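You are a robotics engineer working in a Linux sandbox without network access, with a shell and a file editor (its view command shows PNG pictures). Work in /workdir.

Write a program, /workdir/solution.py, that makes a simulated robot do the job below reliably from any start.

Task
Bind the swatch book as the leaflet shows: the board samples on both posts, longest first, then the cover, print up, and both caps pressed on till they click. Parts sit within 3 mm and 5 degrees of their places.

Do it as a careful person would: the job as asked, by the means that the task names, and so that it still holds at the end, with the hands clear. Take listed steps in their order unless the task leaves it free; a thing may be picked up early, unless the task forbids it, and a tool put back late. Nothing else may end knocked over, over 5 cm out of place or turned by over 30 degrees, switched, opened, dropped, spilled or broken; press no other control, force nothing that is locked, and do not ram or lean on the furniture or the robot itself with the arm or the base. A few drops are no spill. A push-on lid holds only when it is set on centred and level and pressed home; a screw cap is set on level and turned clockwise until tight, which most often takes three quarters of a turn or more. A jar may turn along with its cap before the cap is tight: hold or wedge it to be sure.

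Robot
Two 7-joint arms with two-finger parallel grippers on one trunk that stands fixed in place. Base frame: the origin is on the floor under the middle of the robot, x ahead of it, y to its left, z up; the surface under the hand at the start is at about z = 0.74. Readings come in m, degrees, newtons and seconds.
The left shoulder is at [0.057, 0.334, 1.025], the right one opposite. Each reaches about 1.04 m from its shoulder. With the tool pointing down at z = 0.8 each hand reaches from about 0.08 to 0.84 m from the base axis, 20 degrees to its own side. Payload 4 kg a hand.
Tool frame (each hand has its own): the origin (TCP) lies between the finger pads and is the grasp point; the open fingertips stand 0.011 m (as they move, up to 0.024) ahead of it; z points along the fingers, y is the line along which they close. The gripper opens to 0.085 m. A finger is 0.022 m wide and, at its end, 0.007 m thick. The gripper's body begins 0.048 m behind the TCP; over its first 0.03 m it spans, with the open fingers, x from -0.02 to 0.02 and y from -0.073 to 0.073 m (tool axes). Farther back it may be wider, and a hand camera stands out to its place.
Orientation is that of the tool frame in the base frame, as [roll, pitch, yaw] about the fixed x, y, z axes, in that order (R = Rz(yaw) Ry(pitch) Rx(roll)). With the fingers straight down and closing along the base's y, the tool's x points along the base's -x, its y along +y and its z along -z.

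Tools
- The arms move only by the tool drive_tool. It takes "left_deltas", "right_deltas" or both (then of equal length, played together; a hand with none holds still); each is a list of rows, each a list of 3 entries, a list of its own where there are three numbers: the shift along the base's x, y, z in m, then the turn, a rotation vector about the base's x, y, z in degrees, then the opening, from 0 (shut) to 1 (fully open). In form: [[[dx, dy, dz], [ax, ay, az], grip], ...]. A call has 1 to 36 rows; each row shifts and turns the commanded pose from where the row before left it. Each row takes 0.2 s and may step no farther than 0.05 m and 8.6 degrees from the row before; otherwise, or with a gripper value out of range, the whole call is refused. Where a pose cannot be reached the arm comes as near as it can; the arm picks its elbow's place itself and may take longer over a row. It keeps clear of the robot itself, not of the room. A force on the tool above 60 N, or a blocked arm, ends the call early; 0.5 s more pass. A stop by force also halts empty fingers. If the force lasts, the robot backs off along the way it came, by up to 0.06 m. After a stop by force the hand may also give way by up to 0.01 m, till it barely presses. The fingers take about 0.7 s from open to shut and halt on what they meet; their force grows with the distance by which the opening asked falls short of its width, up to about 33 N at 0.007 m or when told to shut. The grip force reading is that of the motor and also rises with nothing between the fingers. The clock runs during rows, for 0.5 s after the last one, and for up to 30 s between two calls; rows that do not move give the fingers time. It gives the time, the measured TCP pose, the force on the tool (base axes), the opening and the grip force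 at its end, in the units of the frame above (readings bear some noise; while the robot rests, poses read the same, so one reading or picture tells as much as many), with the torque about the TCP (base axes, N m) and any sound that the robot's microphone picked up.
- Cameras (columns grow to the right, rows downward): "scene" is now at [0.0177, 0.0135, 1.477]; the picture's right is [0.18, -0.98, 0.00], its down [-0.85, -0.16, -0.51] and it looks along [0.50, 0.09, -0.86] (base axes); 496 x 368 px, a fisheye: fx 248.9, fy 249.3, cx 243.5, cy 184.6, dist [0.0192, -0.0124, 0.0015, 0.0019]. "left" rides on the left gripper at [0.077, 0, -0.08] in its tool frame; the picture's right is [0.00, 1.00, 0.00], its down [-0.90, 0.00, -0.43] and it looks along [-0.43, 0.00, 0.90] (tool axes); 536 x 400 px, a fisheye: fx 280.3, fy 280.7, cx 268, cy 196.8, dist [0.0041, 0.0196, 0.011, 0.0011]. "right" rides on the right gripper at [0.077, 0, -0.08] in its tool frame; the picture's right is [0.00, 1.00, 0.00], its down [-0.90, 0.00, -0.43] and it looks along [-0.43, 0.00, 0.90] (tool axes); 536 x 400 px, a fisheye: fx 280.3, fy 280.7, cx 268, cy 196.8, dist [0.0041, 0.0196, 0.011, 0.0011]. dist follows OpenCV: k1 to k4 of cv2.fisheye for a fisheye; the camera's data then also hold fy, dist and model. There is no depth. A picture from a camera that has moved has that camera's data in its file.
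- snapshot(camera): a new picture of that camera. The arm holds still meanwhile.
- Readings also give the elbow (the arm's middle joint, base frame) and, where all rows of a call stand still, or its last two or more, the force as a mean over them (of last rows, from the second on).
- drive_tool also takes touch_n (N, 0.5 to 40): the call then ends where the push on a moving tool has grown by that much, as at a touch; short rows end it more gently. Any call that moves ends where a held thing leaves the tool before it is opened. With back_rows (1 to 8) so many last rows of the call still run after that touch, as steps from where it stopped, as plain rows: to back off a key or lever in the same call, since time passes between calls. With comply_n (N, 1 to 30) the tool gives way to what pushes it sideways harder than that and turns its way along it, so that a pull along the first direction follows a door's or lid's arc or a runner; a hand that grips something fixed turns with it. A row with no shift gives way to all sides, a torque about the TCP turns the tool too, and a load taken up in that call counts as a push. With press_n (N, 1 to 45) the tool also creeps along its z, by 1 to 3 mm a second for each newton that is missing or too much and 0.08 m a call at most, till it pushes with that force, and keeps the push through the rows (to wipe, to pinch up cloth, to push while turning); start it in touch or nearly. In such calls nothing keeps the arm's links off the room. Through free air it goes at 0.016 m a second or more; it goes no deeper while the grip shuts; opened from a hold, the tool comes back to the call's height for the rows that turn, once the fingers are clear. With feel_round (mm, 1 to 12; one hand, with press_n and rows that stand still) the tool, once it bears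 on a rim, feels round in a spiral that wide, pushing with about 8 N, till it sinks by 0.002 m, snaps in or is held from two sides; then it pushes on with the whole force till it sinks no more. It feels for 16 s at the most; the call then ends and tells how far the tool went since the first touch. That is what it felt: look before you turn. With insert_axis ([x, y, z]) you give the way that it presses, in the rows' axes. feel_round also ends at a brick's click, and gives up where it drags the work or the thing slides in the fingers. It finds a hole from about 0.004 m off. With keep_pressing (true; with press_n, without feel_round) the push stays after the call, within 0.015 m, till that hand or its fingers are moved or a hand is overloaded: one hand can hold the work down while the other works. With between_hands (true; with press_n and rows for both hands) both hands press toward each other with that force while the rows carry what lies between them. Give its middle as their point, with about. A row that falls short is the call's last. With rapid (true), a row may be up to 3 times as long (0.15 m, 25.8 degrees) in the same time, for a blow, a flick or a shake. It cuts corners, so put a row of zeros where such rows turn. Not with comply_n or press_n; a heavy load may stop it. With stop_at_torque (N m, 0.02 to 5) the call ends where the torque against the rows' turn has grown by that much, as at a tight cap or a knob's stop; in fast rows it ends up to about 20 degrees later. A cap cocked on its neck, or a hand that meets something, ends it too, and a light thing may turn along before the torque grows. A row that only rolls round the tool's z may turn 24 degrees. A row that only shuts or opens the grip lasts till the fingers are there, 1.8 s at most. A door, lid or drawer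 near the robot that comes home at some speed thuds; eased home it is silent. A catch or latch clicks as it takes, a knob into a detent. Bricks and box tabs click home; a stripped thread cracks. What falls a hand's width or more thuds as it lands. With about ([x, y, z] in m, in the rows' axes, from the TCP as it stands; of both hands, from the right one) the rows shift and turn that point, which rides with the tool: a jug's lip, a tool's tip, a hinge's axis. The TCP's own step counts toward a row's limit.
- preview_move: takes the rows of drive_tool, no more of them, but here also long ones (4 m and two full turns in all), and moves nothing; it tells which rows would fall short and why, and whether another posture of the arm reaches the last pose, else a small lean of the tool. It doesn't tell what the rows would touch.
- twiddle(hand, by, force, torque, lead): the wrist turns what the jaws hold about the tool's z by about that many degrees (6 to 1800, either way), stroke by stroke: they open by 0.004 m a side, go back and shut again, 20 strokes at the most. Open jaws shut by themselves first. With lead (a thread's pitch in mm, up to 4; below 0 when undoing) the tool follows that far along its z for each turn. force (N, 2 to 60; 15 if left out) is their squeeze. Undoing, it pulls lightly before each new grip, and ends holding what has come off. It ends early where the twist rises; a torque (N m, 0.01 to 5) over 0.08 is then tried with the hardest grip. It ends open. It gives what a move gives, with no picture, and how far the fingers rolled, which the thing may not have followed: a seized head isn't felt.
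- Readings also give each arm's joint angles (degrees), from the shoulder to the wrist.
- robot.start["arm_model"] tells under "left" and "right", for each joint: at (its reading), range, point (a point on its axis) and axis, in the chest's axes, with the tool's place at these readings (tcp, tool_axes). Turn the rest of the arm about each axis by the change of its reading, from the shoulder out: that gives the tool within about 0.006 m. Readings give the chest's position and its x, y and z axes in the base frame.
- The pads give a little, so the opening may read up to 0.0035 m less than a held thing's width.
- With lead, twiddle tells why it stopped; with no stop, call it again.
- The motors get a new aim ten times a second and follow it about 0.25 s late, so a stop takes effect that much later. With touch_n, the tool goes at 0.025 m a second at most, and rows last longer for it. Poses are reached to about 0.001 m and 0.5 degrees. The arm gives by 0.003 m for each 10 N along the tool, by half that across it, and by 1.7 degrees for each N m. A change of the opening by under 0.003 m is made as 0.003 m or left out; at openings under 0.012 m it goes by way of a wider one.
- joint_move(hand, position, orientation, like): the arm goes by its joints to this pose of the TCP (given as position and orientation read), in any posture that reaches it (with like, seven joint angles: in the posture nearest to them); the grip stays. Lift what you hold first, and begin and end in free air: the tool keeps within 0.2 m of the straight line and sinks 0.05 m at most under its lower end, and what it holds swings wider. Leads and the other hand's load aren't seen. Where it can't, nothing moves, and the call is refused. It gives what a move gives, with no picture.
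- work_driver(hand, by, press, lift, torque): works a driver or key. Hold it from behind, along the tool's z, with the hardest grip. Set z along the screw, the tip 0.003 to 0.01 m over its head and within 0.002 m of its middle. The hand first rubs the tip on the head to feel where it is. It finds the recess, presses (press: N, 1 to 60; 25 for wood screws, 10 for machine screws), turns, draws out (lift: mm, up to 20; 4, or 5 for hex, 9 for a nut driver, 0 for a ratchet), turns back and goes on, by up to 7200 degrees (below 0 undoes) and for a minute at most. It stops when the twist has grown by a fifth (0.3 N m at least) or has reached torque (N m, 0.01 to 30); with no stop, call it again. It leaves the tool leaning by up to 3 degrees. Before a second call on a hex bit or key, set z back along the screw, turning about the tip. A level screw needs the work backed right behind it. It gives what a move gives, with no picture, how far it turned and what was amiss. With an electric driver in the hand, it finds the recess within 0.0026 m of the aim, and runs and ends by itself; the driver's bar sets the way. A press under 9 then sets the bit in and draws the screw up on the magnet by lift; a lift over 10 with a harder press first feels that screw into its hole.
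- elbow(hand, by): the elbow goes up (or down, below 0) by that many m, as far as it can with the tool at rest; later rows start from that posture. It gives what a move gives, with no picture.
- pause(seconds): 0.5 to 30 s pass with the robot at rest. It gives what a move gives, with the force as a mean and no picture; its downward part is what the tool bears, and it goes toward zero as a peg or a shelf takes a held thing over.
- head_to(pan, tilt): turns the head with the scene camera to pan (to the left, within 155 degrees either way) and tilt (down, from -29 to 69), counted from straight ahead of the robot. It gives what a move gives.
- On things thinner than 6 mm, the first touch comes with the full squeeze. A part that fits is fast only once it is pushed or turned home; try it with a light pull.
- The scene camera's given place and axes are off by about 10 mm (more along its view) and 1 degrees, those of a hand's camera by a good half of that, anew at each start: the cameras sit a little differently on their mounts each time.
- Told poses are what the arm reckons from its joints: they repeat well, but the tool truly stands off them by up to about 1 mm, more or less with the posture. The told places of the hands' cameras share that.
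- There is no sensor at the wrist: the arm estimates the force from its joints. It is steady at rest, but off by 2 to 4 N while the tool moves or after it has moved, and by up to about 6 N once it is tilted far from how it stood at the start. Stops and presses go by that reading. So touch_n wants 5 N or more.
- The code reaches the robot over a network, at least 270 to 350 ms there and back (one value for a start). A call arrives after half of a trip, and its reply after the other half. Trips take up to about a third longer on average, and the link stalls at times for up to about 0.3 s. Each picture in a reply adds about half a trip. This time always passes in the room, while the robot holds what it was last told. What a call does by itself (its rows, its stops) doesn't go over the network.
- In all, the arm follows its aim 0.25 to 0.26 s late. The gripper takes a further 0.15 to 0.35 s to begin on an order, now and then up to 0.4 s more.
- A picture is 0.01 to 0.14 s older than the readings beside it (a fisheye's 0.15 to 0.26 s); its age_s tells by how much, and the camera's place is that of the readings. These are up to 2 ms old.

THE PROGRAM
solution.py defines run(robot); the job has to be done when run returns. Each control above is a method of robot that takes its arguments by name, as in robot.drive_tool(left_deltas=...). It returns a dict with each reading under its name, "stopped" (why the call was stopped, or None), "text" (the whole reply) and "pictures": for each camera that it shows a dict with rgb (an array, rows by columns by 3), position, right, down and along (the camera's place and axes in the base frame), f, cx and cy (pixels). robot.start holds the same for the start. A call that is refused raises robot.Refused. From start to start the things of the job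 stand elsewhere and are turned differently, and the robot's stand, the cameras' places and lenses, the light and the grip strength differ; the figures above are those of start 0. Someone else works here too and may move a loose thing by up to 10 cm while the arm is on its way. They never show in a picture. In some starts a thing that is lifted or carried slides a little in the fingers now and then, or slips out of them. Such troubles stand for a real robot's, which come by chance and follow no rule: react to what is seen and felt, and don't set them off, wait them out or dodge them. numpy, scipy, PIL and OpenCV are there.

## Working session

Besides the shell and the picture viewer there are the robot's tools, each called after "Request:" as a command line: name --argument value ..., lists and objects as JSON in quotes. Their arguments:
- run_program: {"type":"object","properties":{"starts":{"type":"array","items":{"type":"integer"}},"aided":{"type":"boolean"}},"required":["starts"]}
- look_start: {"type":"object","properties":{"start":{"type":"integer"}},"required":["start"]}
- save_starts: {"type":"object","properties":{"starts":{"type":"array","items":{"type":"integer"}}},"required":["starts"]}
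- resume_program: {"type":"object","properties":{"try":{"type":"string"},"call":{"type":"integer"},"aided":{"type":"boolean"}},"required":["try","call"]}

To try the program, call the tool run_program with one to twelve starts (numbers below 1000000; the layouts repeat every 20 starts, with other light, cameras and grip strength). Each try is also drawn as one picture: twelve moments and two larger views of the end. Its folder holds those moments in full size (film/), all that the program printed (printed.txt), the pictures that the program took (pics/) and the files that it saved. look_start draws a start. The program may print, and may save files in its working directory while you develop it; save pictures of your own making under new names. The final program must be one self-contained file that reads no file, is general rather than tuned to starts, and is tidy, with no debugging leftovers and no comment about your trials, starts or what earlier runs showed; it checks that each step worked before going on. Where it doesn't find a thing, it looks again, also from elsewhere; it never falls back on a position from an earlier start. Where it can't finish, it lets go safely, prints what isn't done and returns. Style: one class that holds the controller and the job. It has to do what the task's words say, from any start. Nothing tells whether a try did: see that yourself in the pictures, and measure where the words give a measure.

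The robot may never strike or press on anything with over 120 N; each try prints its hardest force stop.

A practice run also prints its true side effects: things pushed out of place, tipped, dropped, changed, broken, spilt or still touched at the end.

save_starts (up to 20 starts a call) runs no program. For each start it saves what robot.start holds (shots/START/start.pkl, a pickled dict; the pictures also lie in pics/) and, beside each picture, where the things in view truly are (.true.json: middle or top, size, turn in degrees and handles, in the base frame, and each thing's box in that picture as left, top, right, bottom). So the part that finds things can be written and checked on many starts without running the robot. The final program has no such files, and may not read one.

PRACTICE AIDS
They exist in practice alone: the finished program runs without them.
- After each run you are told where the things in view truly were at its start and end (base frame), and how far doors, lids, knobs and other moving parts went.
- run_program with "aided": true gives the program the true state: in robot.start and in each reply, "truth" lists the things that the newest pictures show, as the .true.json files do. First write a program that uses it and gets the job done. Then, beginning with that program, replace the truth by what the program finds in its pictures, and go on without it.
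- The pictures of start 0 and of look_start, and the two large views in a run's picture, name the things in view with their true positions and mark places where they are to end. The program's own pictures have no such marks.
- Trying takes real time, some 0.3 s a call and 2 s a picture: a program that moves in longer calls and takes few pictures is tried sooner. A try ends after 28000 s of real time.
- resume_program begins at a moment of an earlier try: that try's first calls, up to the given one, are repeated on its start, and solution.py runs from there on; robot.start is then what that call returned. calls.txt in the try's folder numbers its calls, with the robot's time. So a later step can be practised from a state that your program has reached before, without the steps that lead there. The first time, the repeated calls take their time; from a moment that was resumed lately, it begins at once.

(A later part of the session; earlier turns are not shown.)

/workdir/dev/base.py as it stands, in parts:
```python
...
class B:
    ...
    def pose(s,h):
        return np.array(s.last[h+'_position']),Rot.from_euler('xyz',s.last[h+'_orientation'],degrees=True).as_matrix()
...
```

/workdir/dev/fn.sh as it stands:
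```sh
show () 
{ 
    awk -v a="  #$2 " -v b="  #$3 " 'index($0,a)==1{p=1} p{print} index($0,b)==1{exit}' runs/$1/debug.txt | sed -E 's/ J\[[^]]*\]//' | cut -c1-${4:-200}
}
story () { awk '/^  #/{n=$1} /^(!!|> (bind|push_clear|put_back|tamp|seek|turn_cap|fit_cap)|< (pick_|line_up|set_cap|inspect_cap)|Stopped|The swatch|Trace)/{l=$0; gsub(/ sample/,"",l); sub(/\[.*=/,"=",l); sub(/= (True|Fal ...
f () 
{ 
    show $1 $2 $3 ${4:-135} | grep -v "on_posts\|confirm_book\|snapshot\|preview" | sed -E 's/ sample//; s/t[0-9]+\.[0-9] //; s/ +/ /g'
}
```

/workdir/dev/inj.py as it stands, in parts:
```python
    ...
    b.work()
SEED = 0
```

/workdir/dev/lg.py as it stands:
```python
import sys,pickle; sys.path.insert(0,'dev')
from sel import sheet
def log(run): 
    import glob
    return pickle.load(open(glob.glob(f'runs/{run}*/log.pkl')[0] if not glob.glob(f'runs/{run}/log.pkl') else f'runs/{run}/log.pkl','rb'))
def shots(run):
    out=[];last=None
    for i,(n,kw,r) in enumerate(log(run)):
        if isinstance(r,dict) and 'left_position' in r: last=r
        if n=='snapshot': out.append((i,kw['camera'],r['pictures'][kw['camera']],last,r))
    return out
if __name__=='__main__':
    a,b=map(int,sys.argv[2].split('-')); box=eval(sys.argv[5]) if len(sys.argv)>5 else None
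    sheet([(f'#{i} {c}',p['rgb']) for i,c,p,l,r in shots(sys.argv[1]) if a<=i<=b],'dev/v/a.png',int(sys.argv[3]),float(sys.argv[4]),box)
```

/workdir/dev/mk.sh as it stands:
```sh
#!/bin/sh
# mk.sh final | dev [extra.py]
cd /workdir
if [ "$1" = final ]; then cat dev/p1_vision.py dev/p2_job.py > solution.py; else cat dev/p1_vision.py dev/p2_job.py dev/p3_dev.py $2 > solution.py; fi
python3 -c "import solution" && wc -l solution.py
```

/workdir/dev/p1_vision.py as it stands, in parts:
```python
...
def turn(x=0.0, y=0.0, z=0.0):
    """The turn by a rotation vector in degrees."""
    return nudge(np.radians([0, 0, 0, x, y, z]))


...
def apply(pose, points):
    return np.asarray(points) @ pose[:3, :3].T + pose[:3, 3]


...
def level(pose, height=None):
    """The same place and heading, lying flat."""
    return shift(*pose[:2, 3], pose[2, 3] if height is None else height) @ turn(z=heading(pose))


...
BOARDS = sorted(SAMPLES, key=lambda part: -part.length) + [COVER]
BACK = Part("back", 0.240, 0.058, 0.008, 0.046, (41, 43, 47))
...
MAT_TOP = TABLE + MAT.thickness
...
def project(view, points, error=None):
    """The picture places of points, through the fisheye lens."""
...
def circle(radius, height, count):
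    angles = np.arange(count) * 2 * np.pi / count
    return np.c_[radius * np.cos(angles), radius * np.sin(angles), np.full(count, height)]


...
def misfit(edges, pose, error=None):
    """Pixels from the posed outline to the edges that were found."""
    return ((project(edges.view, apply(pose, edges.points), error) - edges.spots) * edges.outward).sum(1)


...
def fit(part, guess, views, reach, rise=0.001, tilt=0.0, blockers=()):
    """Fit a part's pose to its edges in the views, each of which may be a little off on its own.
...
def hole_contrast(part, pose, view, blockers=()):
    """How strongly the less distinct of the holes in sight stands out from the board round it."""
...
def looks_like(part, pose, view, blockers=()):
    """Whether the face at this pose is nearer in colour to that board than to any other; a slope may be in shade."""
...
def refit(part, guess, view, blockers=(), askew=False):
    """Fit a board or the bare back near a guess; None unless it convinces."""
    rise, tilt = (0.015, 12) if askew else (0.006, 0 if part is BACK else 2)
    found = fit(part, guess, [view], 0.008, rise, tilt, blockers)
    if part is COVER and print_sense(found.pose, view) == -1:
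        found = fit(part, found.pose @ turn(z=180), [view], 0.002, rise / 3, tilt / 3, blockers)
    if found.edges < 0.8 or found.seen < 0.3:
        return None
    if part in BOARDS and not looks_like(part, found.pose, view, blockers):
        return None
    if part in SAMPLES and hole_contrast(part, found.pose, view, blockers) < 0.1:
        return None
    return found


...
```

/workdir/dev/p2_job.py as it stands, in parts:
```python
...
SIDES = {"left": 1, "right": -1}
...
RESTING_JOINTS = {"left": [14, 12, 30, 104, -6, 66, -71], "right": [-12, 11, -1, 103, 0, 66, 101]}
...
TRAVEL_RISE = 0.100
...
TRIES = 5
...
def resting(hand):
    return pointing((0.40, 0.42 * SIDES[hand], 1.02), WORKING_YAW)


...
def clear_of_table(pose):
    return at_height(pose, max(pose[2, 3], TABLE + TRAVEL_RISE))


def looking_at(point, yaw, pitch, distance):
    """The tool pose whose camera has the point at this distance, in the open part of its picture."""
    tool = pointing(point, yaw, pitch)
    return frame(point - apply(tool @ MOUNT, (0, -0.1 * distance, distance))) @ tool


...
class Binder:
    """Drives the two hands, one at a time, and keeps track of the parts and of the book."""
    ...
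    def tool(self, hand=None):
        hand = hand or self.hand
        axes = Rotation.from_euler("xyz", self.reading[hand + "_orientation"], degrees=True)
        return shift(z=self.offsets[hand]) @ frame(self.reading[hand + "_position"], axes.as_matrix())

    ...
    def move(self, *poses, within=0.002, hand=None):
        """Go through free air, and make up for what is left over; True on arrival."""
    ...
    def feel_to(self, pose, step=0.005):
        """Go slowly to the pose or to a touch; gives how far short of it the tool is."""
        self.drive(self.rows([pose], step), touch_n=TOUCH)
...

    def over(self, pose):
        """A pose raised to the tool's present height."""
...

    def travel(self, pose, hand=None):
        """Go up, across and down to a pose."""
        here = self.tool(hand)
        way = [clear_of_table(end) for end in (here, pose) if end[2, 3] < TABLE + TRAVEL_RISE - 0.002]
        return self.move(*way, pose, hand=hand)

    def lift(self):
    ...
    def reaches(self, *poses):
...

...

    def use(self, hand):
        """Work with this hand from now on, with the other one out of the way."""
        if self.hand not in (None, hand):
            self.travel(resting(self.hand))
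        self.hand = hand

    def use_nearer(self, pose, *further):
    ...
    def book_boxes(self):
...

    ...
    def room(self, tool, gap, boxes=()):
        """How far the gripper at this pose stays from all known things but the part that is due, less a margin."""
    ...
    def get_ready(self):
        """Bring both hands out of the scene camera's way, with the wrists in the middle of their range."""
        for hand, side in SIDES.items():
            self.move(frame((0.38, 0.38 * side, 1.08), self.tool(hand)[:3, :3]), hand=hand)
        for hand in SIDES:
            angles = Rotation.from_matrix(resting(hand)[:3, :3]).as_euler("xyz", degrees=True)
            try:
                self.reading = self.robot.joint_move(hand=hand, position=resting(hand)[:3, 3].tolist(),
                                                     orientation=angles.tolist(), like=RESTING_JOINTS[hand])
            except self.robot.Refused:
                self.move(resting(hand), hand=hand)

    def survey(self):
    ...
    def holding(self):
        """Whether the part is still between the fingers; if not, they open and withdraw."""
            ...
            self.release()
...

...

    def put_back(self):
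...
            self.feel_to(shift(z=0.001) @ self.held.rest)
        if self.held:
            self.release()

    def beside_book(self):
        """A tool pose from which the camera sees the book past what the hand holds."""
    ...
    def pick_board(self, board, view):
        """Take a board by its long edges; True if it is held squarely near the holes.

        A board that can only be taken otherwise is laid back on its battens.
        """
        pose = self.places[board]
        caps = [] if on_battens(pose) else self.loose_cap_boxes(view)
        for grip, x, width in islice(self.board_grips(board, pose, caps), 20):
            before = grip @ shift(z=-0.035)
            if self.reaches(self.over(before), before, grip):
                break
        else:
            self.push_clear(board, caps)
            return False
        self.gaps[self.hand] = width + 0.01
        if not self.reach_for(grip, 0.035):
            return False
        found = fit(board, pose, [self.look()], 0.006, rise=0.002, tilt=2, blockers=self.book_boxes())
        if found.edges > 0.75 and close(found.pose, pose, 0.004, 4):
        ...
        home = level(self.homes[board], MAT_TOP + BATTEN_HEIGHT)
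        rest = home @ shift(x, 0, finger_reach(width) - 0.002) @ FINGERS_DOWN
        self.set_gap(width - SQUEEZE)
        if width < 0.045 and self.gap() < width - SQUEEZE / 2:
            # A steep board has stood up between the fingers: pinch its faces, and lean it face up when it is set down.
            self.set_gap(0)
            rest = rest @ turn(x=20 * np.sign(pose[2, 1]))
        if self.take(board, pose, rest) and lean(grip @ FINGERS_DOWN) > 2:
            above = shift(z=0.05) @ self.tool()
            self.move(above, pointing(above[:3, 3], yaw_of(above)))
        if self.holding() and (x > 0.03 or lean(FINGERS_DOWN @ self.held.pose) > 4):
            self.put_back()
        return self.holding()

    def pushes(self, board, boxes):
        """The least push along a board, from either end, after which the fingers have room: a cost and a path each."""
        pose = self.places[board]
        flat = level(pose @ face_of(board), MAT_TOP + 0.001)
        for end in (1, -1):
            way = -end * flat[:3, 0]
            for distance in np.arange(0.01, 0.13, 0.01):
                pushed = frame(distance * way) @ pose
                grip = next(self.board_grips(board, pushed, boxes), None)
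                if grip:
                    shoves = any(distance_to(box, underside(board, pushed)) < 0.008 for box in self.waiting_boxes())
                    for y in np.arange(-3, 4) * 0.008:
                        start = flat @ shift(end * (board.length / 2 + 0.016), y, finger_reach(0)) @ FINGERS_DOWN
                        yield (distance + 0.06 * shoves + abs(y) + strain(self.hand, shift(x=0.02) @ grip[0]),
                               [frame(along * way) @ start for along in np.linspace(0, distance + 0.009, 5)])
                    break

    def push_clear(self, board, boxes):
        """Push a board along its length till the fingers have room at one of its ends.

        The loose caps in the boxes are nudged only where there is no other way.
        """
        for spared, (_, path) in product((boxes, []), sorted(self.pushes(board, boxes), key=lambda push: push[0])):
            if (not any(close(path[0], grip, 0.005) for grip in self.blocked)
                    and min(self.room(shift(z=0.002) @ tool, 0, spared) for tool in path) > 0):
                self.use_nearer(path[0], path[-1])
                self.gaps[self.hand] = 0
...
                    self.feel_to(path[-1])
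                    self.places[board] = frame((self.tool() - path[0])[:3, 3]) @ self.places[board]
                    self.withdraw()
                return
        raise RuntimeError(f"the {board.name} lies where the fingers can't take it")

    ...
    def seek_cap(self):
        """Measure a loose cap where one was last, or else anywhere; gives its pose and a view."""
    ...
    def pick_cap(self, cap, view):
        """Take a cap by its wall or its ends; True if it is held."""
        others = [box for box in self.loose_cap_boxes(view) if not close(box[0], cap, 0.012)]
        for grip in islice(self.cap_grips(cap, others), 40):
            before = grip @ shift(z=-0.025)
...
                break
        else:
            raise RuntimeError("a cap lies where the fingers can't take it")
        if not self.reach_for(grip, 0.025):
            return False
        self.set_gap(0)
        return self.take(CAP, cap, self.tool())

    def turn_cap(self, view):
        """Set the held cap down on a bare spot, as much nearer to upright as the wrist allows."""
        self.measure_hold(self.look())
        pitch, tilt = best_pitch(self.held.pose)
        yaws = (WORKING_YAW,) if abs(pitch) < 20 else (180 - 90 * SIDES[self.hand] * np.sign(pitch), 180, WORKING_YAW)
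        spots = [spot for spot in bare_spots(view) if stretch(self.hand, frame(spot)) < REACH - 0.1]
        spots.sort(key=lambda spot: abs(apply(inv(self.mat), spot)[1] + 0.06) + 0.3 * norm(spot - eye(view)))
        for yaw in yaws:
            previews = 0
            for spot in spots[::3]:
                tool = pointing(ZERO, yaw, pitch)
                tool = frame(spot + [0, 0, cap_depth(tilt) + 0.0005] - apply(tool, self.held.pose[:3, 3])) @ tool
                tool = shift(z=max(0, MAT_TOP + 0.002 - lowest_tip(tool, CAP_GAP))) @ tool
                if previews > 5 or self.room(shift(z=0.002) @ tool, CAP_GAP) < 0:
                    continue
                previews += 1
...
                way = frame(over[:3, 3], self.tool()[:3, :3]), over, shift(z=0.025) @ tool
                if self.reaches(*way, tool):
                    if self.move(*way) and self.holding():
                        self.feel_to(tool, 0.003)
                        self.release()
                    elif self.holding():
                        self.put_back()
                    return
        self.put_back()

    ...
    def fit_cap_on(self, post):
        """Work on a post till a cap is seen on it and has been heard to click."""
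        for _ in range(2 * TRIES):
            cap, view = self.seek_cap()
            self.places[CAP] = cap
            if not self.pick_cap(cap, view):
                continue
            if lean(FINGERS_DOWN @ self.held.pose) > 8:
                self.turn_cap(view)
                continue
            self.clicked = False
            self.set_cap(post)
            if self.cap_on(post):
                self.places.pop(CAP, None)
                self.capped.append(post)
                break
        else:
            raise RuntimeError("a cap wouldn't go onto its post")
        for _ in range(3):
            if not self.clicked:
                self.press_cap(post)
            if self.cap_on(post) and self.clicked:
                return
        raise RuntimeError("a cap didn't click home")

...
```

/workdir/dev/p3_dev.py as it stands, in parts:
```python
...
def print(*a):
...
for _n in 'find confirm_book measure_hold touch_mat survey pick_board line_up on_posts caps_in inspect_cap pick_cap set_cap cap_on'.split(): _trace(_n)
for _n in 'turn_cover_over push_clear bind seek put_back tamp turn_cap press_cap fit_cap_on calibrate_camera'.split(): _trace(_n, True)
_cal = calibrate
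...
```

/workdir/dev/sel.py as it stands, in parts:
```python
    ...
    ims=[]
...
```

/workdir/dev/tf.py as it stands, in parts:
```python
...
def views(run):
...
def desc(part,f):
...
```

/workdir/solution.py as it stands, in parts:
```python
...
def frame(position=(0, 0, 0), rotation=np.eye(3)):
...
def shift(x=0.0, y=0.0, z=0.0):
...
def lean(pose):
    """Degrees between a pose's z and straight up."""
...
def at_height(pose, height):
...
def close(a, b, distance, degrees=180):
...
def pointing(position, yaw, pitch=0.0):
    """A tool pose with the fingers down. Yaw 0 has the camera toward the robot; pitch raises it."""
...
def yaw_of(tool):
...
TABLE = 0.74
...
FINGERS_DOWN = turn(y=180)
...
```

```bash
cd /workdir && python3 - <<'EOF'
import glob,re,os,numpy as np
for d in sorted(glob.glob('runs/0[012]*')):
    if not os.path.exists(d+'/debug.txt') or d<'runs/009': continue
    t=open(d+'/debug.txt').read()
    J=np.array([eval(m) for m in re.findall(r' J(\[[^]]*\])',t)])
    print(d[5:],'J6min',J[:,5].min(),'n<0',(J[:,5]<0).sum(),'J4',J[:,3].min(),J[:,3].max(),'blocked',t.count('arm was blocked'),end=' | ')
EOF
echo; grep -h "arm was blocked" runs/0[012]*/debug.txt | sed -E 's/.*stopped/stopped/' | cut -c1-110 | sort | uniq -c
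```

```text
009_start22 J6min 20 n<0 0 J4 46 128 blocked 0 | 009_start23 J6min 22 n<0 0 J4 41 128 blocked 0 | 009_start24 J6min 18 n<0 0 J4 45 133 blocked 0 | 009_start25 J6min 20 n<0 0 J4 43 127 blocked 0 | 009_start27 J6min 7 n<0 0 J4 78 145 blocked 0 | 009_start28 J6min 15 n<0 0 J4 67 136 blocked 0 | 009_start29 J6min 21 n<0 0 J4 46 128 blocked 0 | 009_start30 J6min 14 n<0 0 J4 46 130 blocked 0 | 010_start25 J6min 21 n<0 0 J4 44 127 blocked 0 | 010_start29 J6min 22 n<0 0 J4 43 128 blocked 0 | 010_start32 J6min 17 n<0 0 J4 27 134 blocked 0 | 010_start33 J6min 15 n<0 0 J4 63 136 blocked 0 | 010_start34 J6min 7 n<0 0 J4 70 145 blocked 0 | 010_start35 J6min 22 n<0 0 J4 46 127 blocked 0 | 010_start36 J6min -10 n<0 2 J4 62 145 blocked 0 | 010_start37 J6min 12 n<0 0 J4 47 141 blocked 0 | 010_start38 J6min 16 n<0 0 J4 60 136 blocked 0 | 010_start39 J6min 8 n<0 0 J4 70 145 blocked 0 | 010_start40 J6min 22 n<0 0 J4 45 128 blocked 0 | 010_start46 J6min 8 n<0 0 J4 45 144 blocked 0 | 011_start41 J6min 12 n<0 0 J4 74 145 blocked 0 | 011_start42 J6min 21 n<0 0 J4 11 128 blocked 0 | 011_start43 J6min 22 n<0 0 J4 52 128 blocked 0 | 011_start44 J6min 21 n<0 0 J4 42 128 blocked 0 | 012_start41 J6min 13 n<0 0 J4 55 145 blocked 0 | 012_start42 J6min 21 n<0 0 J4 2 128 blocked 0 | 012_start43 J6min 21 n<0 0 J4 23 128 blocked 0 | 012_start44 J6min 22 n<0 0 J4 20 128 blocked 0 | 013_start41 J6min 8 n<0 0 J4 58 145 blocked 0 | 013_start42 J6min 20 n<0 0 J4 44 129 blocked 0 | 013_start43 J6min 22 n<0 0 J4 51 128 blocked 0 | 013_start44 J6min 22 n<0 0 J4 1 128 blocked 0 | 014_start43 J6min 40 n<0 0 J4 98 98 blocked 0 | 015_start43 J6min 27 n<0 0 J4 65 118 blocked 0 | 016_start41 J6min 8 n<0 0 J4 48 145 blocked 0 | 016_start42 J6min 19 n<0 0 J4 43 128 blocked 0 | 016_start43 J6min 22 n<0 0 J4 41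 128 blocked 0 | 016_start44 J6min 22 n<0 0 J4 25 133 blocked 0 | 017_start0 J6min -12 n<0 13 J4 30 129 blocked 0 | 017_start2 J6min -118 n<0 17 J4 26 127 blocked 0 | 018_start3 J6min 22 n<0 0 J4 30 128 blocked 0 | 018_start5 J6min 21 n<0 0 J4 40 126 blocked 0 | 018_start7 J6min 9 n<0 0 J4 77 145 blocked 0 | 018_start8 J6min 16 n<0 0 J4 65 136 blocked 0 | 019_start12 J6min 9 n<0 0 J4 2 138 blocked 0 | 019_start13 J6min 16 n<0 0 J4 36 136 blocked 0 | 019_start15 J6min 22 n<0 0 J4 30 128 blocked 0 | 019_start17 J6min -1 n<0 2 J4 43 140 blocked 0 | 019_start26 J6min 19 n<0 0 J4 58 134 blocked 0 | 019_start9 J6min 16 n<0 0 J4 23 128 blocked 0 | 020_start15 J6min 11 n<0 0 J4 42 128 blocked 0 | 020_start16 J6min 10 n<0 0 J4 52 145 blocked 0 | 020_start18 J6min 16 n<0 0 J4 1 136 blocked 0 | 020_start19 J6min 8 n<0 0 J4 39 145 blocked 0 | 020_start26 J6min -51 n<0 11 J4 32 145 blocked 0 | 020_start4 J6min -101 n<0 84 J4 41 132 blocked 0 | 021_start16 J6min 8 n<0 0 J4 58 144 blocked 0 | 021_start20 J6min 22 n<0 0 J4 43 129 blocked 0 | 021_start21 J6min -8 n<0 5 J4 52 145 blocked 0 | 021_start31 J6min -118 n<0 106 J4 47 145 blocked 3 | 021_start45 J6min 12 n<0 0 J4 40 127 blocked 0 | 
      1 stopped in row 12 (right hand): the arm was blocked (hand on the other arm); the commanded pose is now the mea
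      1 stopped in row 7 (right hand): the arm was blocked (hand on the other arm); the commanded pose is now the meas
      1 stopped in row 8 (right hand): the arm was blocked (hand on the other arm); the commanded pose is now the meas
```

```bash
cd /workdir && cp dev/p2_job.py dev/p2_bak5.py && python3 - <<'EOF'
def edit(p, pairs):
    s=open(p).read()
    for old,new in pairs:
        assert s.count(old)==1,(s.count(old),old)
        s=s.replace(old,new)
    open(p,'w').write(s)
edit('dev/p2_job.py',[
('''def looking_at(point, yaw, pitch, distance):
''','''def upright(tool):
    return pointing(tool[:3, 3], yaw_of(tool))


def looking_at(point, yaw, pitch, distance):
'''),
('''    def travel(self, pose, hand=None):
        """Go up, across and down to a pose."""
        here = self.tool(hand)
        way = [clear_of_table(end) for end in (here, pose) if end[2, 3] < TABLE + TRAVEL_RISE - 0.002]
        return self.move(*way, pose, hand=hand)
''','''    def way_to(self, pose):
        """Poses that lead up, across and down to a pose. A tool that leans far goes across upright."""
        start, end = clear_of_table(self.tool()), clear_of_table(pose)
        way = [self.tool(), start, *(upright(tool) for tool in (start, end) if lean(tool @ FINGERS_DOWN) > 25), end]
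        return [b for a, b in zip(way, way[1:]) if not close(a, b, 0.002, 1) and not close(b, pose, 0.002, 1)] + [pose]

    def travel(self, pose):
        return self.move(*self.way_to(pose))
'''),
('''    def use(self, hand):
        """Work with this hand from now on, with the other one out of the way."""
        if self.hand not in (None, hand):
            self.travel(resting(self.hand))
        self.hand = hand
''','''    def swing_to_rest(self, hand):
        """Go by the joints to the resting pose, which leaves the wrist in the middle of its range."""
        rest = resting(hand)
        angles = Rotation.from_matrix(rest[:3, :3]).as_euler("xyz", degrees=True)
        try:
            self.reading = self.robot.joint_move(hand=hand, position=rest[:3, 3].tolist(), orientation=angles.tolist(),
                                                 like=RESTING_JOINTS[hand])
        except self.robot.Refused:
            self.move(rest, hand=hand)
        if not close(self.tool(hand), rest, 0.03, 10):
            raise RuntimeError(f"the {hand} arm can't get out of the way")

    def wrist_bent_back(self):
        return self.reading[self.hand + "_joint angles"][5] < -20

    def use(self, hand):
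        """Work with this hand from now on, in its usual posture, and with the other one out of the way."""
        if self.hand and (hand != self.hand or self.wrist_bent_back()):
            if not self.travel(resting(self.hand)) or self.wrist_bent_back():
                self.move(shift(z=0.06) @ self.tool())
                self.swing_to_rest(self.hand)
        self.hand = hand
'''),
('''        """Bring both hands out of the scene camera's way, with the wrists in the middle of their range."""
''','''        """Bring both hands out of the scene camera's way."""
'''),
('''        for hand in SIDES:
            angles = Rotation.from_matrix(resting(hand)[:3, :3]).as_euler("xyz", degrees=True)
            try:
                self.reading = self.robot.joint_move(hand=hand, position=resting(hand)[:3, 3].tolist(),
                                                     orientation=angles.tolist(), like=RESTING_JOINTS[hand])
            except self.robot.Refused:
                self.move(resting(hand), hand=hand)
''','''        for hand in SIDES:
            self.swing_to_rest(hand)
'''),
('''    def put_back(self):
        if self.travel(clear_of_table(self.held.rest)) and self.holding():
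            self.feel_to(shift(z=0.001) @ self.held.rest)
''','''    def put_back(self):
        """Set the held part down at its place of rest, or as near to it as the arm comes."""
        rest = shift(z=0.001) @ self.held.rest
        arrived = self.travel(clear_of_table(rest))
        if self.holding():
            self.feel_to(rest if arrived else at_height(self.tool(), rest[2, 3]))
'''),
('''            if self.reaches(self.over(before), before, grip):
''','''            if self.reaches(*self.way_to(self.over(before)), before, grip):
'''),
('''            if self.reaches(clear_of_table(before), before, grip):
''','''            if self.reaches(*self.way_to(self.over(before)), before, grip):
'''),
('''            above = shift(z=0.05) @ self.tool()
            self.move(above, pointing(above[:3, 3], yaw_of(above)))
''','''            above = shift(z=0.05) @ self.tool()
            self.move(above, upright(above))
'''),
('''                over = clear_of_table(tool)
                way = frame(over[:3, 3], self.tool()[:3, :3]), over, shift(z=0.025) @ tool
''','''                way = self.way_to(shift(z=0.025) @ tool)
'''),
('''        for _ in range(2 * TRIES):
            cap, view = self.seek_cap()
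''','''        for _ in range(4 * TRIES):
            cap, view = self.seek_cap()
'''),
('''            for distance in np.arange(0.01, 0.13, 0.01):
''','''            for distance in np.arange(0.01, 0.19, 0.01):
'''),
('''            if (not any(close(path[0], grip, 0.005) for grip in self.blocked)
                    and min(self.room(shift(z=0.002) @ tool, 0, spared) for tool in path) > 0):
''','''            if (not any(close(path[0], grip, 0.005) for grip in self.blocked)
                    and all(self.room(shift(z=0.002) @ tool, 0, spared if k else boxes) > 0 for k, tool in enumerate(path))):
'''),
])
EOF
sh dev/mk.sh final; python3 dev/lint.py; grep -n "travel(.*hand" solution.py; sed -n '/def pushes/,/def on_posts/p' solution.py
```

```text
1579 solution.py
1257 125 and all(self.room(shift(z=0.002) @ tool, 0, spared if k else boxes) > 0 for k, tool in enumerate(path))):
855:            if not self.travel(resting(self.hand)) or self.wrist_bent_back():
978:        self.travel(resting(self.hand))
1575:            self.travel(resting(self.hand))
    def pushes(self, board, boxes):
        """The least push along a board, from either end, after which the fingers have room: a cost and a path each."""
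        pose = self.places[board]
        flat = level(pose @ face_of(board), MAT_TOP + 0.001)
        for end in (1, -1):
            way = -end * flat[:3, 0]
            for distance in np.arange(0.01, 0.19, 0.01):
                pushed = frame(distance * way) @ pose
                grip = next(self.board_grips(board, pushed, boxes), None)
                if grip:
                    shoves = any(distance_to(box, underside(board, pushed)) < 0.008 for box in self.waiting_boxes())
                    for y in np.arange(-3, 4) * 0.008:
                        start = flat @ shift(end * (board.length / 2 + 0.016), y, finger_reach(0)) @ FINGERS_DOWN
                        yield (distance + 0.06 * shoves + abs(y) + strain(self.hand, shift(x=0.02) @ grip[0]),
                               [frame(along * way) @ start for along in np.linspace(0, distance + 0.009, 5)])
                    break

    def push_clear(self, board, boxes):
        """Push a board along its length till the fingers have room at one of its ends.

        The loose caps in the boxes are nudged only where there is no other way.
        """
        for spared, (_, path) in product((boxes, []), sorted(self.pushes(board, boxes), key=lambda push: push[0])):
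            if (not any(close(path[0], grip, 0.005) for grip in self.blocked)
                    and all(self.room(shift(z=0.002) @ tool, 0, spared if k else boxes) > 0 for k, tool in enumerate(path))):
                self.use_nearer(path[0], path[-1])
                self.gaps[self.hand] = 0
                if self.travel(clear_of_table(path[0])) and self.reach_for(path[0], 0.035):
                    self.feel_to(path[-1])
                    self.places[board] = frame((self.tool() - path[0])[:3, 3]) @ self.places[board]
                    self.withdraw()
                return
        raise RuntimeError(f"the {board.name} lies where the fingers can't take it")

    def on_posts(self, pose):
```

```bash
cd /workdir && python3 - <<'EOF'
def edit(p, pairs):
    s=open(p).read()
    for old,new in pairs:
        assert s.count(old)==1,(s.count(old),old)
        s=s.replace(old,new)
    open(p,'w').write(s)
edit('dev/p2_job.py',[
('''            if (not any(close(path[0], grip, 0.005) for grip in self.blocked)
                    and all(self.room(shift(z=0.002) @ tool, 0, spared if k else boxes) > 0 for k, tool in enumerate(path))):
''','''            rooms = (self.room(shift(z=0.002) @ tool, 0, boxes if tool is path[0] else spared) for tool in path)
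            if not any(close(path[0], grip, 0.005) for grip in self.blocked) and min(rooms) > 0:
'''),
('''                    self.feel_to(path[-1])
''','''                    if self.feel_to(path[-1]) > 0.01:
                        self.blocked.append(path[0])
'''),
])
EOF
sh dev/mk.sh final; python3 dev/lint.py; sed -i "s/^for _n in 'turn_cover_over/for _n in 'swing_to_rest turn_cover_over/" dev/p3_dev.py; sh dev/mk.sh dev dev/inj.py
```

```text
1580 solution.py
1679 solution.py
```

Request:
run_program --starts '[20,31,46,26]' --aided true

```text
start 20: the program ran to its end; ended at 1117 s after 648 calls; force stops 0; side effects: none; picture: runs/022_start20/film.png
truly, at the start (base frame, m): honeycomb board sample middle [0.397, 0.25, 0.761], turned -88.0 degrees; double wall board sample middle [0.597, 0.25, 0.759], turned -92.0 degrees; foam board sample middle [0.397, -0.25, 0.758], turned -89.0 degrees; red flute board sample middle [0.597, -0.25, 0.758], turned -91.0 degrees; grey chip board sample middle [0.497, 0.25, 0.758], turned -87.0 degrees; gold foil board sample middle [0.497, -0.25, 0.758], turned -93.0 degrees; swatch book cover middle [0.387, 0.03, 0.758], turned -90.0 degrees; post cap middle [0.484, -0.043, 0.755], turned -152.0 degrees; post cap middle [0.355, -0.103, 0.755], turned -170.0 degrees; swatch book back middle [0.547, 0.0, 0.777], turned -90.0 degrees; swatch work board middle [0.497, 0.0, 0.748], turned -90.0 degrees; swatch book leaflet middle [0.827, -0.001, 0.873], turned -81.0 degrees
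truly, at the end (base frame, m): honeycomb board sample middle [0.55, 0.001, 0.761], turned -89.0 degrees; double wall board sample middle [0.55, 0.012, 0.769], turned -90.0 degrees; foam board sample middle [0.549, 0.025, 0.775], turned -90.0 degrees; red flute board sample middle [0.55, 0.038, 0.78], turned -90.0 degrees; grey chip board sample middle [0.549, 0.049, 0.783], turned -90.0 degrees; gold foil board sample middle [0.549, 0.061, 0.787], turned -90.0 degrees; swatch book cover middle [0.55, 0.075, 0.792], turned -90.0 degrees; post cap middle [0.549, 0.047, 0.804], turned -76.0 degrees; post cap middle [0.549, 0.103, 0.804], turned -67.0 degrees; yellow t-shirt middle [0.551, 0.709, 0.77], its own corners (two of the hem, then the upper outer ends) [[0.521, 0.697, 0.751], [0.546, 0.692, 0.741], [0.611, 0.624, 0.741], [0.527, 0.81, 0.742]], the middle of its top edge [0.597, 0.727, 0.742], 22% lying open
The swatch book is bound.

start 31: the program ran to its end; ended at 922 s after 537 calls; force stops 0; side effects: none; picture: runs/022_start31/film.png
truly, at the start (base frame, m): honeycomb board sample middle [0.297, 0.35, 0.761], turned -88.0 degrees; double wall board sample middle [0.497, 0.35, 0.759], turned -92.0 degrees; foam board sample middle [0.297, -0.15, 0.758], turned -89.0 degrees; red flute board sample middle [0.497, -0.15, 0.758], turned -91.0 degrees; grey chip board sample middle [0.397, 0.35, 0.758], turned -87.0 degrees; gold foil board sample middle [0.397, -0.15, 0.758], turned -93.0 degrees; swatch book cover middle [0.287, 0.13, 0.758], turned -90.0 degrees; post cap middle [0.334, 0.021, 0.755], turned 89.0 degrees; post cap middle [0.571, -0.096, 0.749], turned 89.0 degrees; swatch book back middle [0.447,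 0.1, 0.777], turned -90.0 degrees; swatch work board middle [0.397, 0.1, 0.748], turned -90.0 degrees; swatch book leaflet middle [0.734, 0.051, 0.873], turned -101.0 degrees; yellow t-shirt middle [0.451, 0.809, 0.77], its own corners (two of the hem, then the upper outer ends) [[0.421, 0.797, 0.751], [0.446, 0.792, 0.741], [0.511, 0.724, 0.741], [0.427, 0.91, 0.742]], the middle of its top edge [0.497, 0.827, 0.742], 22% lying open
truly, at the end (base frame, m): honeycomb board sample middle [0.445, 0.098, 0.761], turned -90.0 degrees; double wall board sample middle [0.447, 0.11, 0.769], turned -90.0 degrees; foam board sample middle [0.446, 0.123, 0.775], turned -90.0 degrees; red flute board sample middle [0.447, 0.135, 0.78], turned -90.0 degrees; grey chip board sample middle [0.446, 0.146, 0.783], turned -89.0 degrees; gold foil board sample middle [0.446, 0.158, 0.787], turned -90.0 degrees; swatch book cover middle [0.446, 0.172, 0.792], turned -89.0 degrees; post cap middle [0.446, 0.144, 0.804], turned 149.0 degrees; post cap middle [0.446, 0.2, 0.804], turned -103.0 degrees; swatch book back middle [0.447, 0.098, 0.777], turned -90.0 degrees; swatch work board middle [0.397, 0.1, 0.748], turned -90.0 degrees
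The swatch book is bound.

start 46: the program ran to its end; ended at 1157 s after 669 calls; force stops 0; side effects: none; picture: runs/022_start46/film.png
truly, at the start (base frame, m): honeycomb board sample middle [0.347, 0.35, 0.761], turned -88.0 degrees; double wall board sample middle [0.547, 0.35, 0.759], turned -92.0 degrees; foam board sample middle [0.347, -0.15, 0.758], turned -89.0 degrees; red flute board sample middle [0.547, -0.15, 0.758], turned -91.0 degrees; grey chip board sample middle [0.447, 0.35, 0.758], turned -87.0 degrees; gold foil board sample middle [0.447, -0.15, 0.758], turned -93.0 degrees; swatch book cover middle [0.337, 0.13, 0.758], turned -90.0 degrees; post cap middle [0.409, 0.146, 0.755], turned 8.0 degrees; post cap middle [0.256, 0.201, 0.747], turned -46.0 degrees; swatch work board middle [0.447, 0.1, 0.748], turned -90.0 degrees; swatch book back middle [0.497, 0.1, 0.777], turned -90.0 degrees
truly, at the end (base frame, m): honeycomb board sample middle [0.499, 0.099, 0.761], turned -91.0 degrees; double wall board sample middle [0.501, 0.11, 0.769], turned -91.0 degrees; foam board sample middle [0.501, 0.122, 0.775], turned -91.0 degrees; red flute board sample middle [0.501, 0.135, 0.78], turned -92.0 degrees; grey chip board sample middle [0.501, 0.146, 0.783], turned -91.0 degrees; gold foil board sample middle [0.501, 0.158, 0.787], turned -91.0 degrees; swatch book cover middle [0.502, 0.172, 0.792], turned -91.0 degrees; post cap middle [0.501, 0.145, 0.804], turned 140.0 degrees; post cap middle [0.502, 0.201, 0.804], turned -172.0 degrees; swatch work board middle [0.447, 0.1, 0.748], turned -90.0 degrees; swatch book back middle [0.5, 0.099, 0.777], turned -91.0 degrees
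The swatch book is bound.

start 26: the program ran to its end; ended at 584 s after 289 calls; force stops 0; side effects: none; picture: runs/022_start26/film.png
truly, at the start (base frame, m): honeycomb board sample middle [0.347, 0.35, 0.761], turned -88.0 degrees; double wall board sample middle [0.547, 0.35, 0.759], turned -92.0 degrees; foam board sample middle [0.347, -0.15, 0.758], turned -89.0 degrees; red flute board sample middle [0.547, -0.15, 0.758], turned -91.0 degrees; grey chip board sample middle [0.447, 0.35, 0.758], turned -87.0 degrees; gold foil board sample middle [0.447, -0.15, 0.758], turned -93.0 degrees; swatch book cover middle [0.337, 0.13, 0.758], turned -90.0 degrees; post cap middle [0.409, 0.146, 0.755], turned 8.0 degrees; post cap middle [0.256, 0.201, 0.747], turned -46.0 degrees; swatch work board middle [0.447, 0.1, 0.748], turned -90.0 degrees; swatch book back middle [0.497, 0.1, 0.777], turned -90.0 degrees; swatch book leaflet middle [0.761, 0.152, 0.873], turned -85.0 degrees
truly, at the end (base frame, m): honeycomb board sample middle [0.498, 0.099, 0.761], turned -90.0 degrees; double wall board sample middle [0.497, 0.112, 0.769], turned -90.0 degrees; foam board sample middle [0.496, 0.124, 0.775], turned -91.0 degrees; red flute board sample middle [0.552, 0.175, 0.75], turned -90.0 degrees; grey chip board sample middle [0.447, 0.35, 0.758], turned -87.0 degrees; gold foil board sample middle [0.447, -0.15, 0.758], turned -93.0 degrees; swatch book cover middle [0.337, 0.13, 0.758], turned -90.0 degrees; post cap middle [0.409, 0.146, 0.755], turned 8.0 degrees; post cap middle [0.256, 0.201, 0.747], turned -46.0 degrees; swatch work board middle [0.447, 0.1, 0.748], turned -90.0 degrees; swatch book back middle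 [0.497, 0.1, 0.777], turned -90.0 degrees
Stopped: the red flute sample couldn't be measured. Not done: the red flute sample on the posts, the grey chip sample on the posts, the gold foil sample on the posts, the cover on the posts, the inner cap pressed home, the outer cap pressed home.
```

```bash
cd /workdir; . dev/fn.sh; story 022_start26 | sed 's/.*DROP red/DROP red/'; f 022_start26 240 289 150 | grep -v "^ #" | head -50; python3 dev/lg.py 022_start26 255-275 4 0.75; for r in 022_start31 022_start46 022_start20; do grep -c "out of reach\|arm was blocked" runs/$r/debug.txt; grep -c swing_to runs/$r/debug.txt; done
```

```text
DROP red flute at 47;#258 line_up False;#263 push_clear;#270 pick  False;#272 seek ;#276 seek ;#280 seek ;#284 seek ;#288 Stopped: the red flute couldn't be measu;
< find (foam, view) = [496.8, 173.4, 773.9] h-90.4 l0.6 e1.00 r0.90 s0.82 m0.15 
< bind (foam) = None 
> bind (red flute)
< find (red flute, view) = [547.5, -112.1, 756.1] h-91.2 l0.2 e1.00 r1.00 s1.00 m0.12 
< pick_board (red flute, view) = True 
< measure_hold (view) = True [-0.7, 0.5, -18.2] h0.2 l1.2
< find (back, view) = [495.4, 173.8, 772.7] h-90.5 l0.5 e1.00 r0.78 s0.65 m0.15 
!! DROP red flute at 47
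< line_up ([0.0, 0.0, 59.0] h0.0 l0.0) = False [495.6, 173.9, 748.0] h-90.5 l0.0
< find (red flute, view) = [546.2, 158.1, 758.5] h-90.1 l30.0 e0.99 r0.97 s1.00 m0.11 
< find (red flute, view) = [546.4, 158.1, 759.4] h-90.1 l29.9 e1.00 r1.00 s1.00 m0.10 
< caps_in (view) = ([410.8 146. 757.1]) 
> push_clear (red flute, (([410.8, 146.0, 757.1] h0.0 l0.0, [-10. -10. -10.], [10. 10. 10.])))
< push_clear (red flute, (([410.8, 146.0, 757.1] h0.0 l0.0, [-10. -10. -10.], [10. 10. 10.]))) = None 
< pick_board (red flute, view) = False 
< find (red flute, view) = None 
> seek (red flute)
< find (red flute, view, True) = [552.8, 213.0, 747.9] h-90.1 l1.0 e1.00 r1.00 s0.78 m0.06 
< seek (red flute) = None 
< find (red flute, view) = None 
> seek (red flute)
< find (red flute, view, True) = [552.8, 212.9, 748.2] h-90.2 l0.9 e1.00 r1.00 s0.78 m0.06 
< seek (red flute) = None 
< find (red flute, view) = None 
> seek (red flute)
< find (red flute, view, True) = [553.1, 212.8, 748.1] h-90.1 l1.2 e1.00 r1.00 s0.77 m0.05 
< seek (red flute) = None 
< find (red flute, view) = None 
> seek (red flute)
< find (red flute, view, True) = [552.9, 212.9, 748.1] h-89.9 l0.9 e1.00 r1.00 s0.77 m0.06 
< seek (red flute) = None 
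< find (red flute, view) = None 
Stopped: the red flute couldn't be measured. Not done: the red flute sample on the posts, the grey chip sample on the posts, the gold foil samp
0
4
0
4
1
4
```

View /workdir/dev/v/a.png

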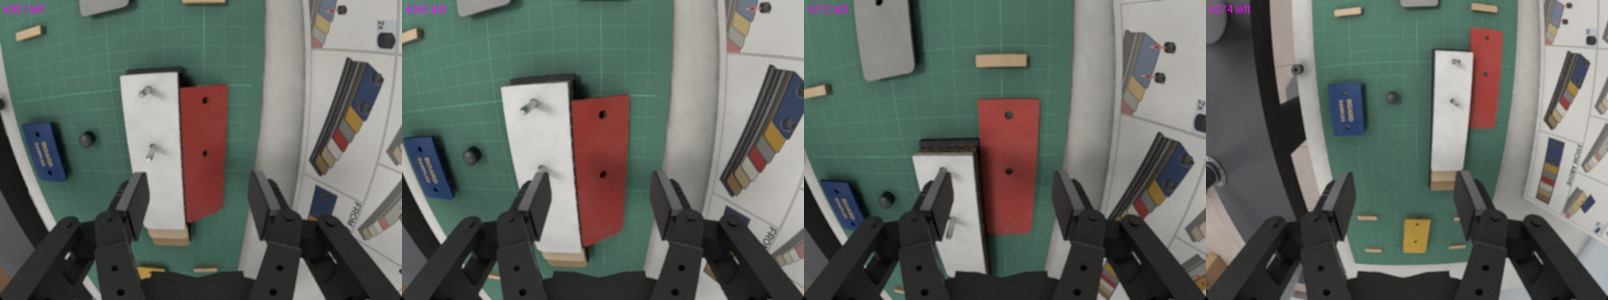

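```bash
cd /workdir && cat > dev/tg.py <<'EOF'
import sys; sys.path.insert(0,'dev'); sys.path.insert(0,'.')
from tb import *
import cv2
out=[]
for run,idx,nb in (('022_start26',(272,276),3),('019_start15',(256,),3)):
  for i,cam,v,T,mat in tf.views(run):
    if i in idx:
        b=Binder(SimpleNamespace(start=None)); b.mat=mat; b.hand=cam
        for p,t in T.items():
            z=t['centre'][2]-p.thickness/2 if p is not BACK else MAT_TOP
            b.places[p]=shift(*t['centre'][:2],z)@turn(z=t['yaw'])@shift(-(p.length/2-p.lead))
        if BACK not in b.places: b.places[BACK]=level(b.places[BOARDS[0]],MAT_TOP)
        b.bound=BOARDS[:nb]; red=BOARDS[nb]
        for bl in ([],b.book_boxes()):
            f=fit(red,b.places[red],[v],0.008,0.006,2,bl); print(run,i,len(bl),tf.desc(red,f),hole_contrast(red,f.pose,v,bl),looks_like(red,f.pose,v,bl))
        e=f.traces[0]; m=abs(misfit(e,f.pose))-1.2*e.blur
        im=cv2.resize(v.rgb.clip(0,255).astype(np.uint8),None,fx=3,fy=3,interpolation=cv2.INTER_CUBIC)
        for s,q,ok,mm in zip(e.spots,project(v,apply(f.pose,e.points)),e.found,m):
            cv2.circle(im,tuple(np.round(q*3+1).astype(int).tolist()),2,(0,255,0) if ok and mm<0.9 else (255,255,0) if ok else (0,128,255),-1)
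        out.append(im[330:1000,550:1050])
cv2.imwrite('dev/v/a.png',np.hstack(out)[...,::-1])
EOF
python3 dev/tg.py
```

```text
022_start26 272 0 [553.3 174.2 750.2] h-90 l0.2 roll0 e0.74 r1.00 s1.00 m0.41 1.2122837 True
022_start26 272 4 [553.3 174.2 750.2] h-90 l0.2 roll0 e0.74 r1.00 s1.00 m0.41 1.2122837 True
022_start26 276 0 [553.1 174.6 750.3] h-90 l0.2 roll0 e0.74 r1.00 s1.00 m0.39 1.1282196 True
022_start26 276 4 [553.1 174.6 750.3] h-90 l0.2 roll0 e0.74 r1.00 s1.00 m0.39 1.1282196 True
019_start15 256 0 [607.8 -81.6 749.7] h-90 l0.4 roll0 e0.82 r0.95 s1.00 m0.34 1.247865 True
019_start15 256 4 [607.8 -81.6 749.7] h-90 l0.4 roll0 e0.82 r0.95 s1.00 m0.34 1.247865 True
```

View /workdir/dev/v/a.png

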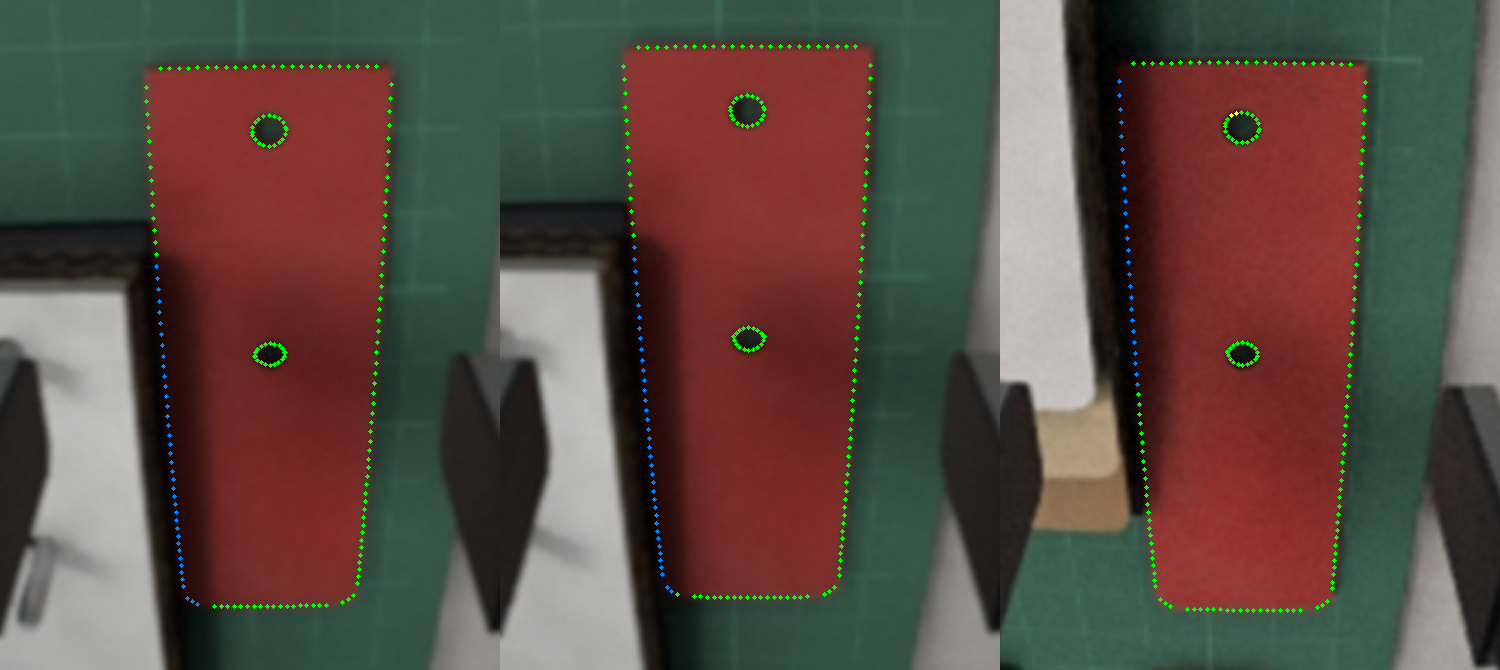

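```bash
cd /workdir && python3 - <<'EOF'
p='dev/p1_vision.py'; s=open(p).read()
old='''    if found.edges < 0.8 or found.seen < 0.3:
        return None
'''
new='''    if found.edges < (0.6 if found.rims > 0.85 else 0.8) or found.seen < 0.3:
        return None
'''
assert s.count(old)==1; s=s.replace(old,new)
old='''    """Fit a board or the bare back near a guess; None unless it convinces."""
'''
new='''    """Fit a board or the bare back near a guess; None unless it convinces. Two clear holes make up for a dim edge."""
'''
assert s.count(old)==1; s=s.replace(old,new)
open(p,'w').write(s)
EOF
sh dev/mk.sh final; python3 dev/lint.py; cp solution.py dev/final_v1.py; sed -i 's/^SEED = 0/SEED = 1/' dev/inj.py; sh dev/mk.sh dev dev/inj.py; grep "out of reach\|arm was blocked" runs/022_start20/debug.txt | cut -c1-300
```

```text
1580 solution.py
1679 solution.py
  #229 t415.2 l [ 420.  -273.1  852.2] [-179.9    0.    91.4] F[ 1.8 -0.6  0.1] gap 52.0 J[64, 68, 24, 28, -22, 87, -145]  ['left hand out of reach, approached as far as the arm can: row 7 (row 7: the arm would meet the other arm; short by 0.029 m and 0.0 degrees)']
```

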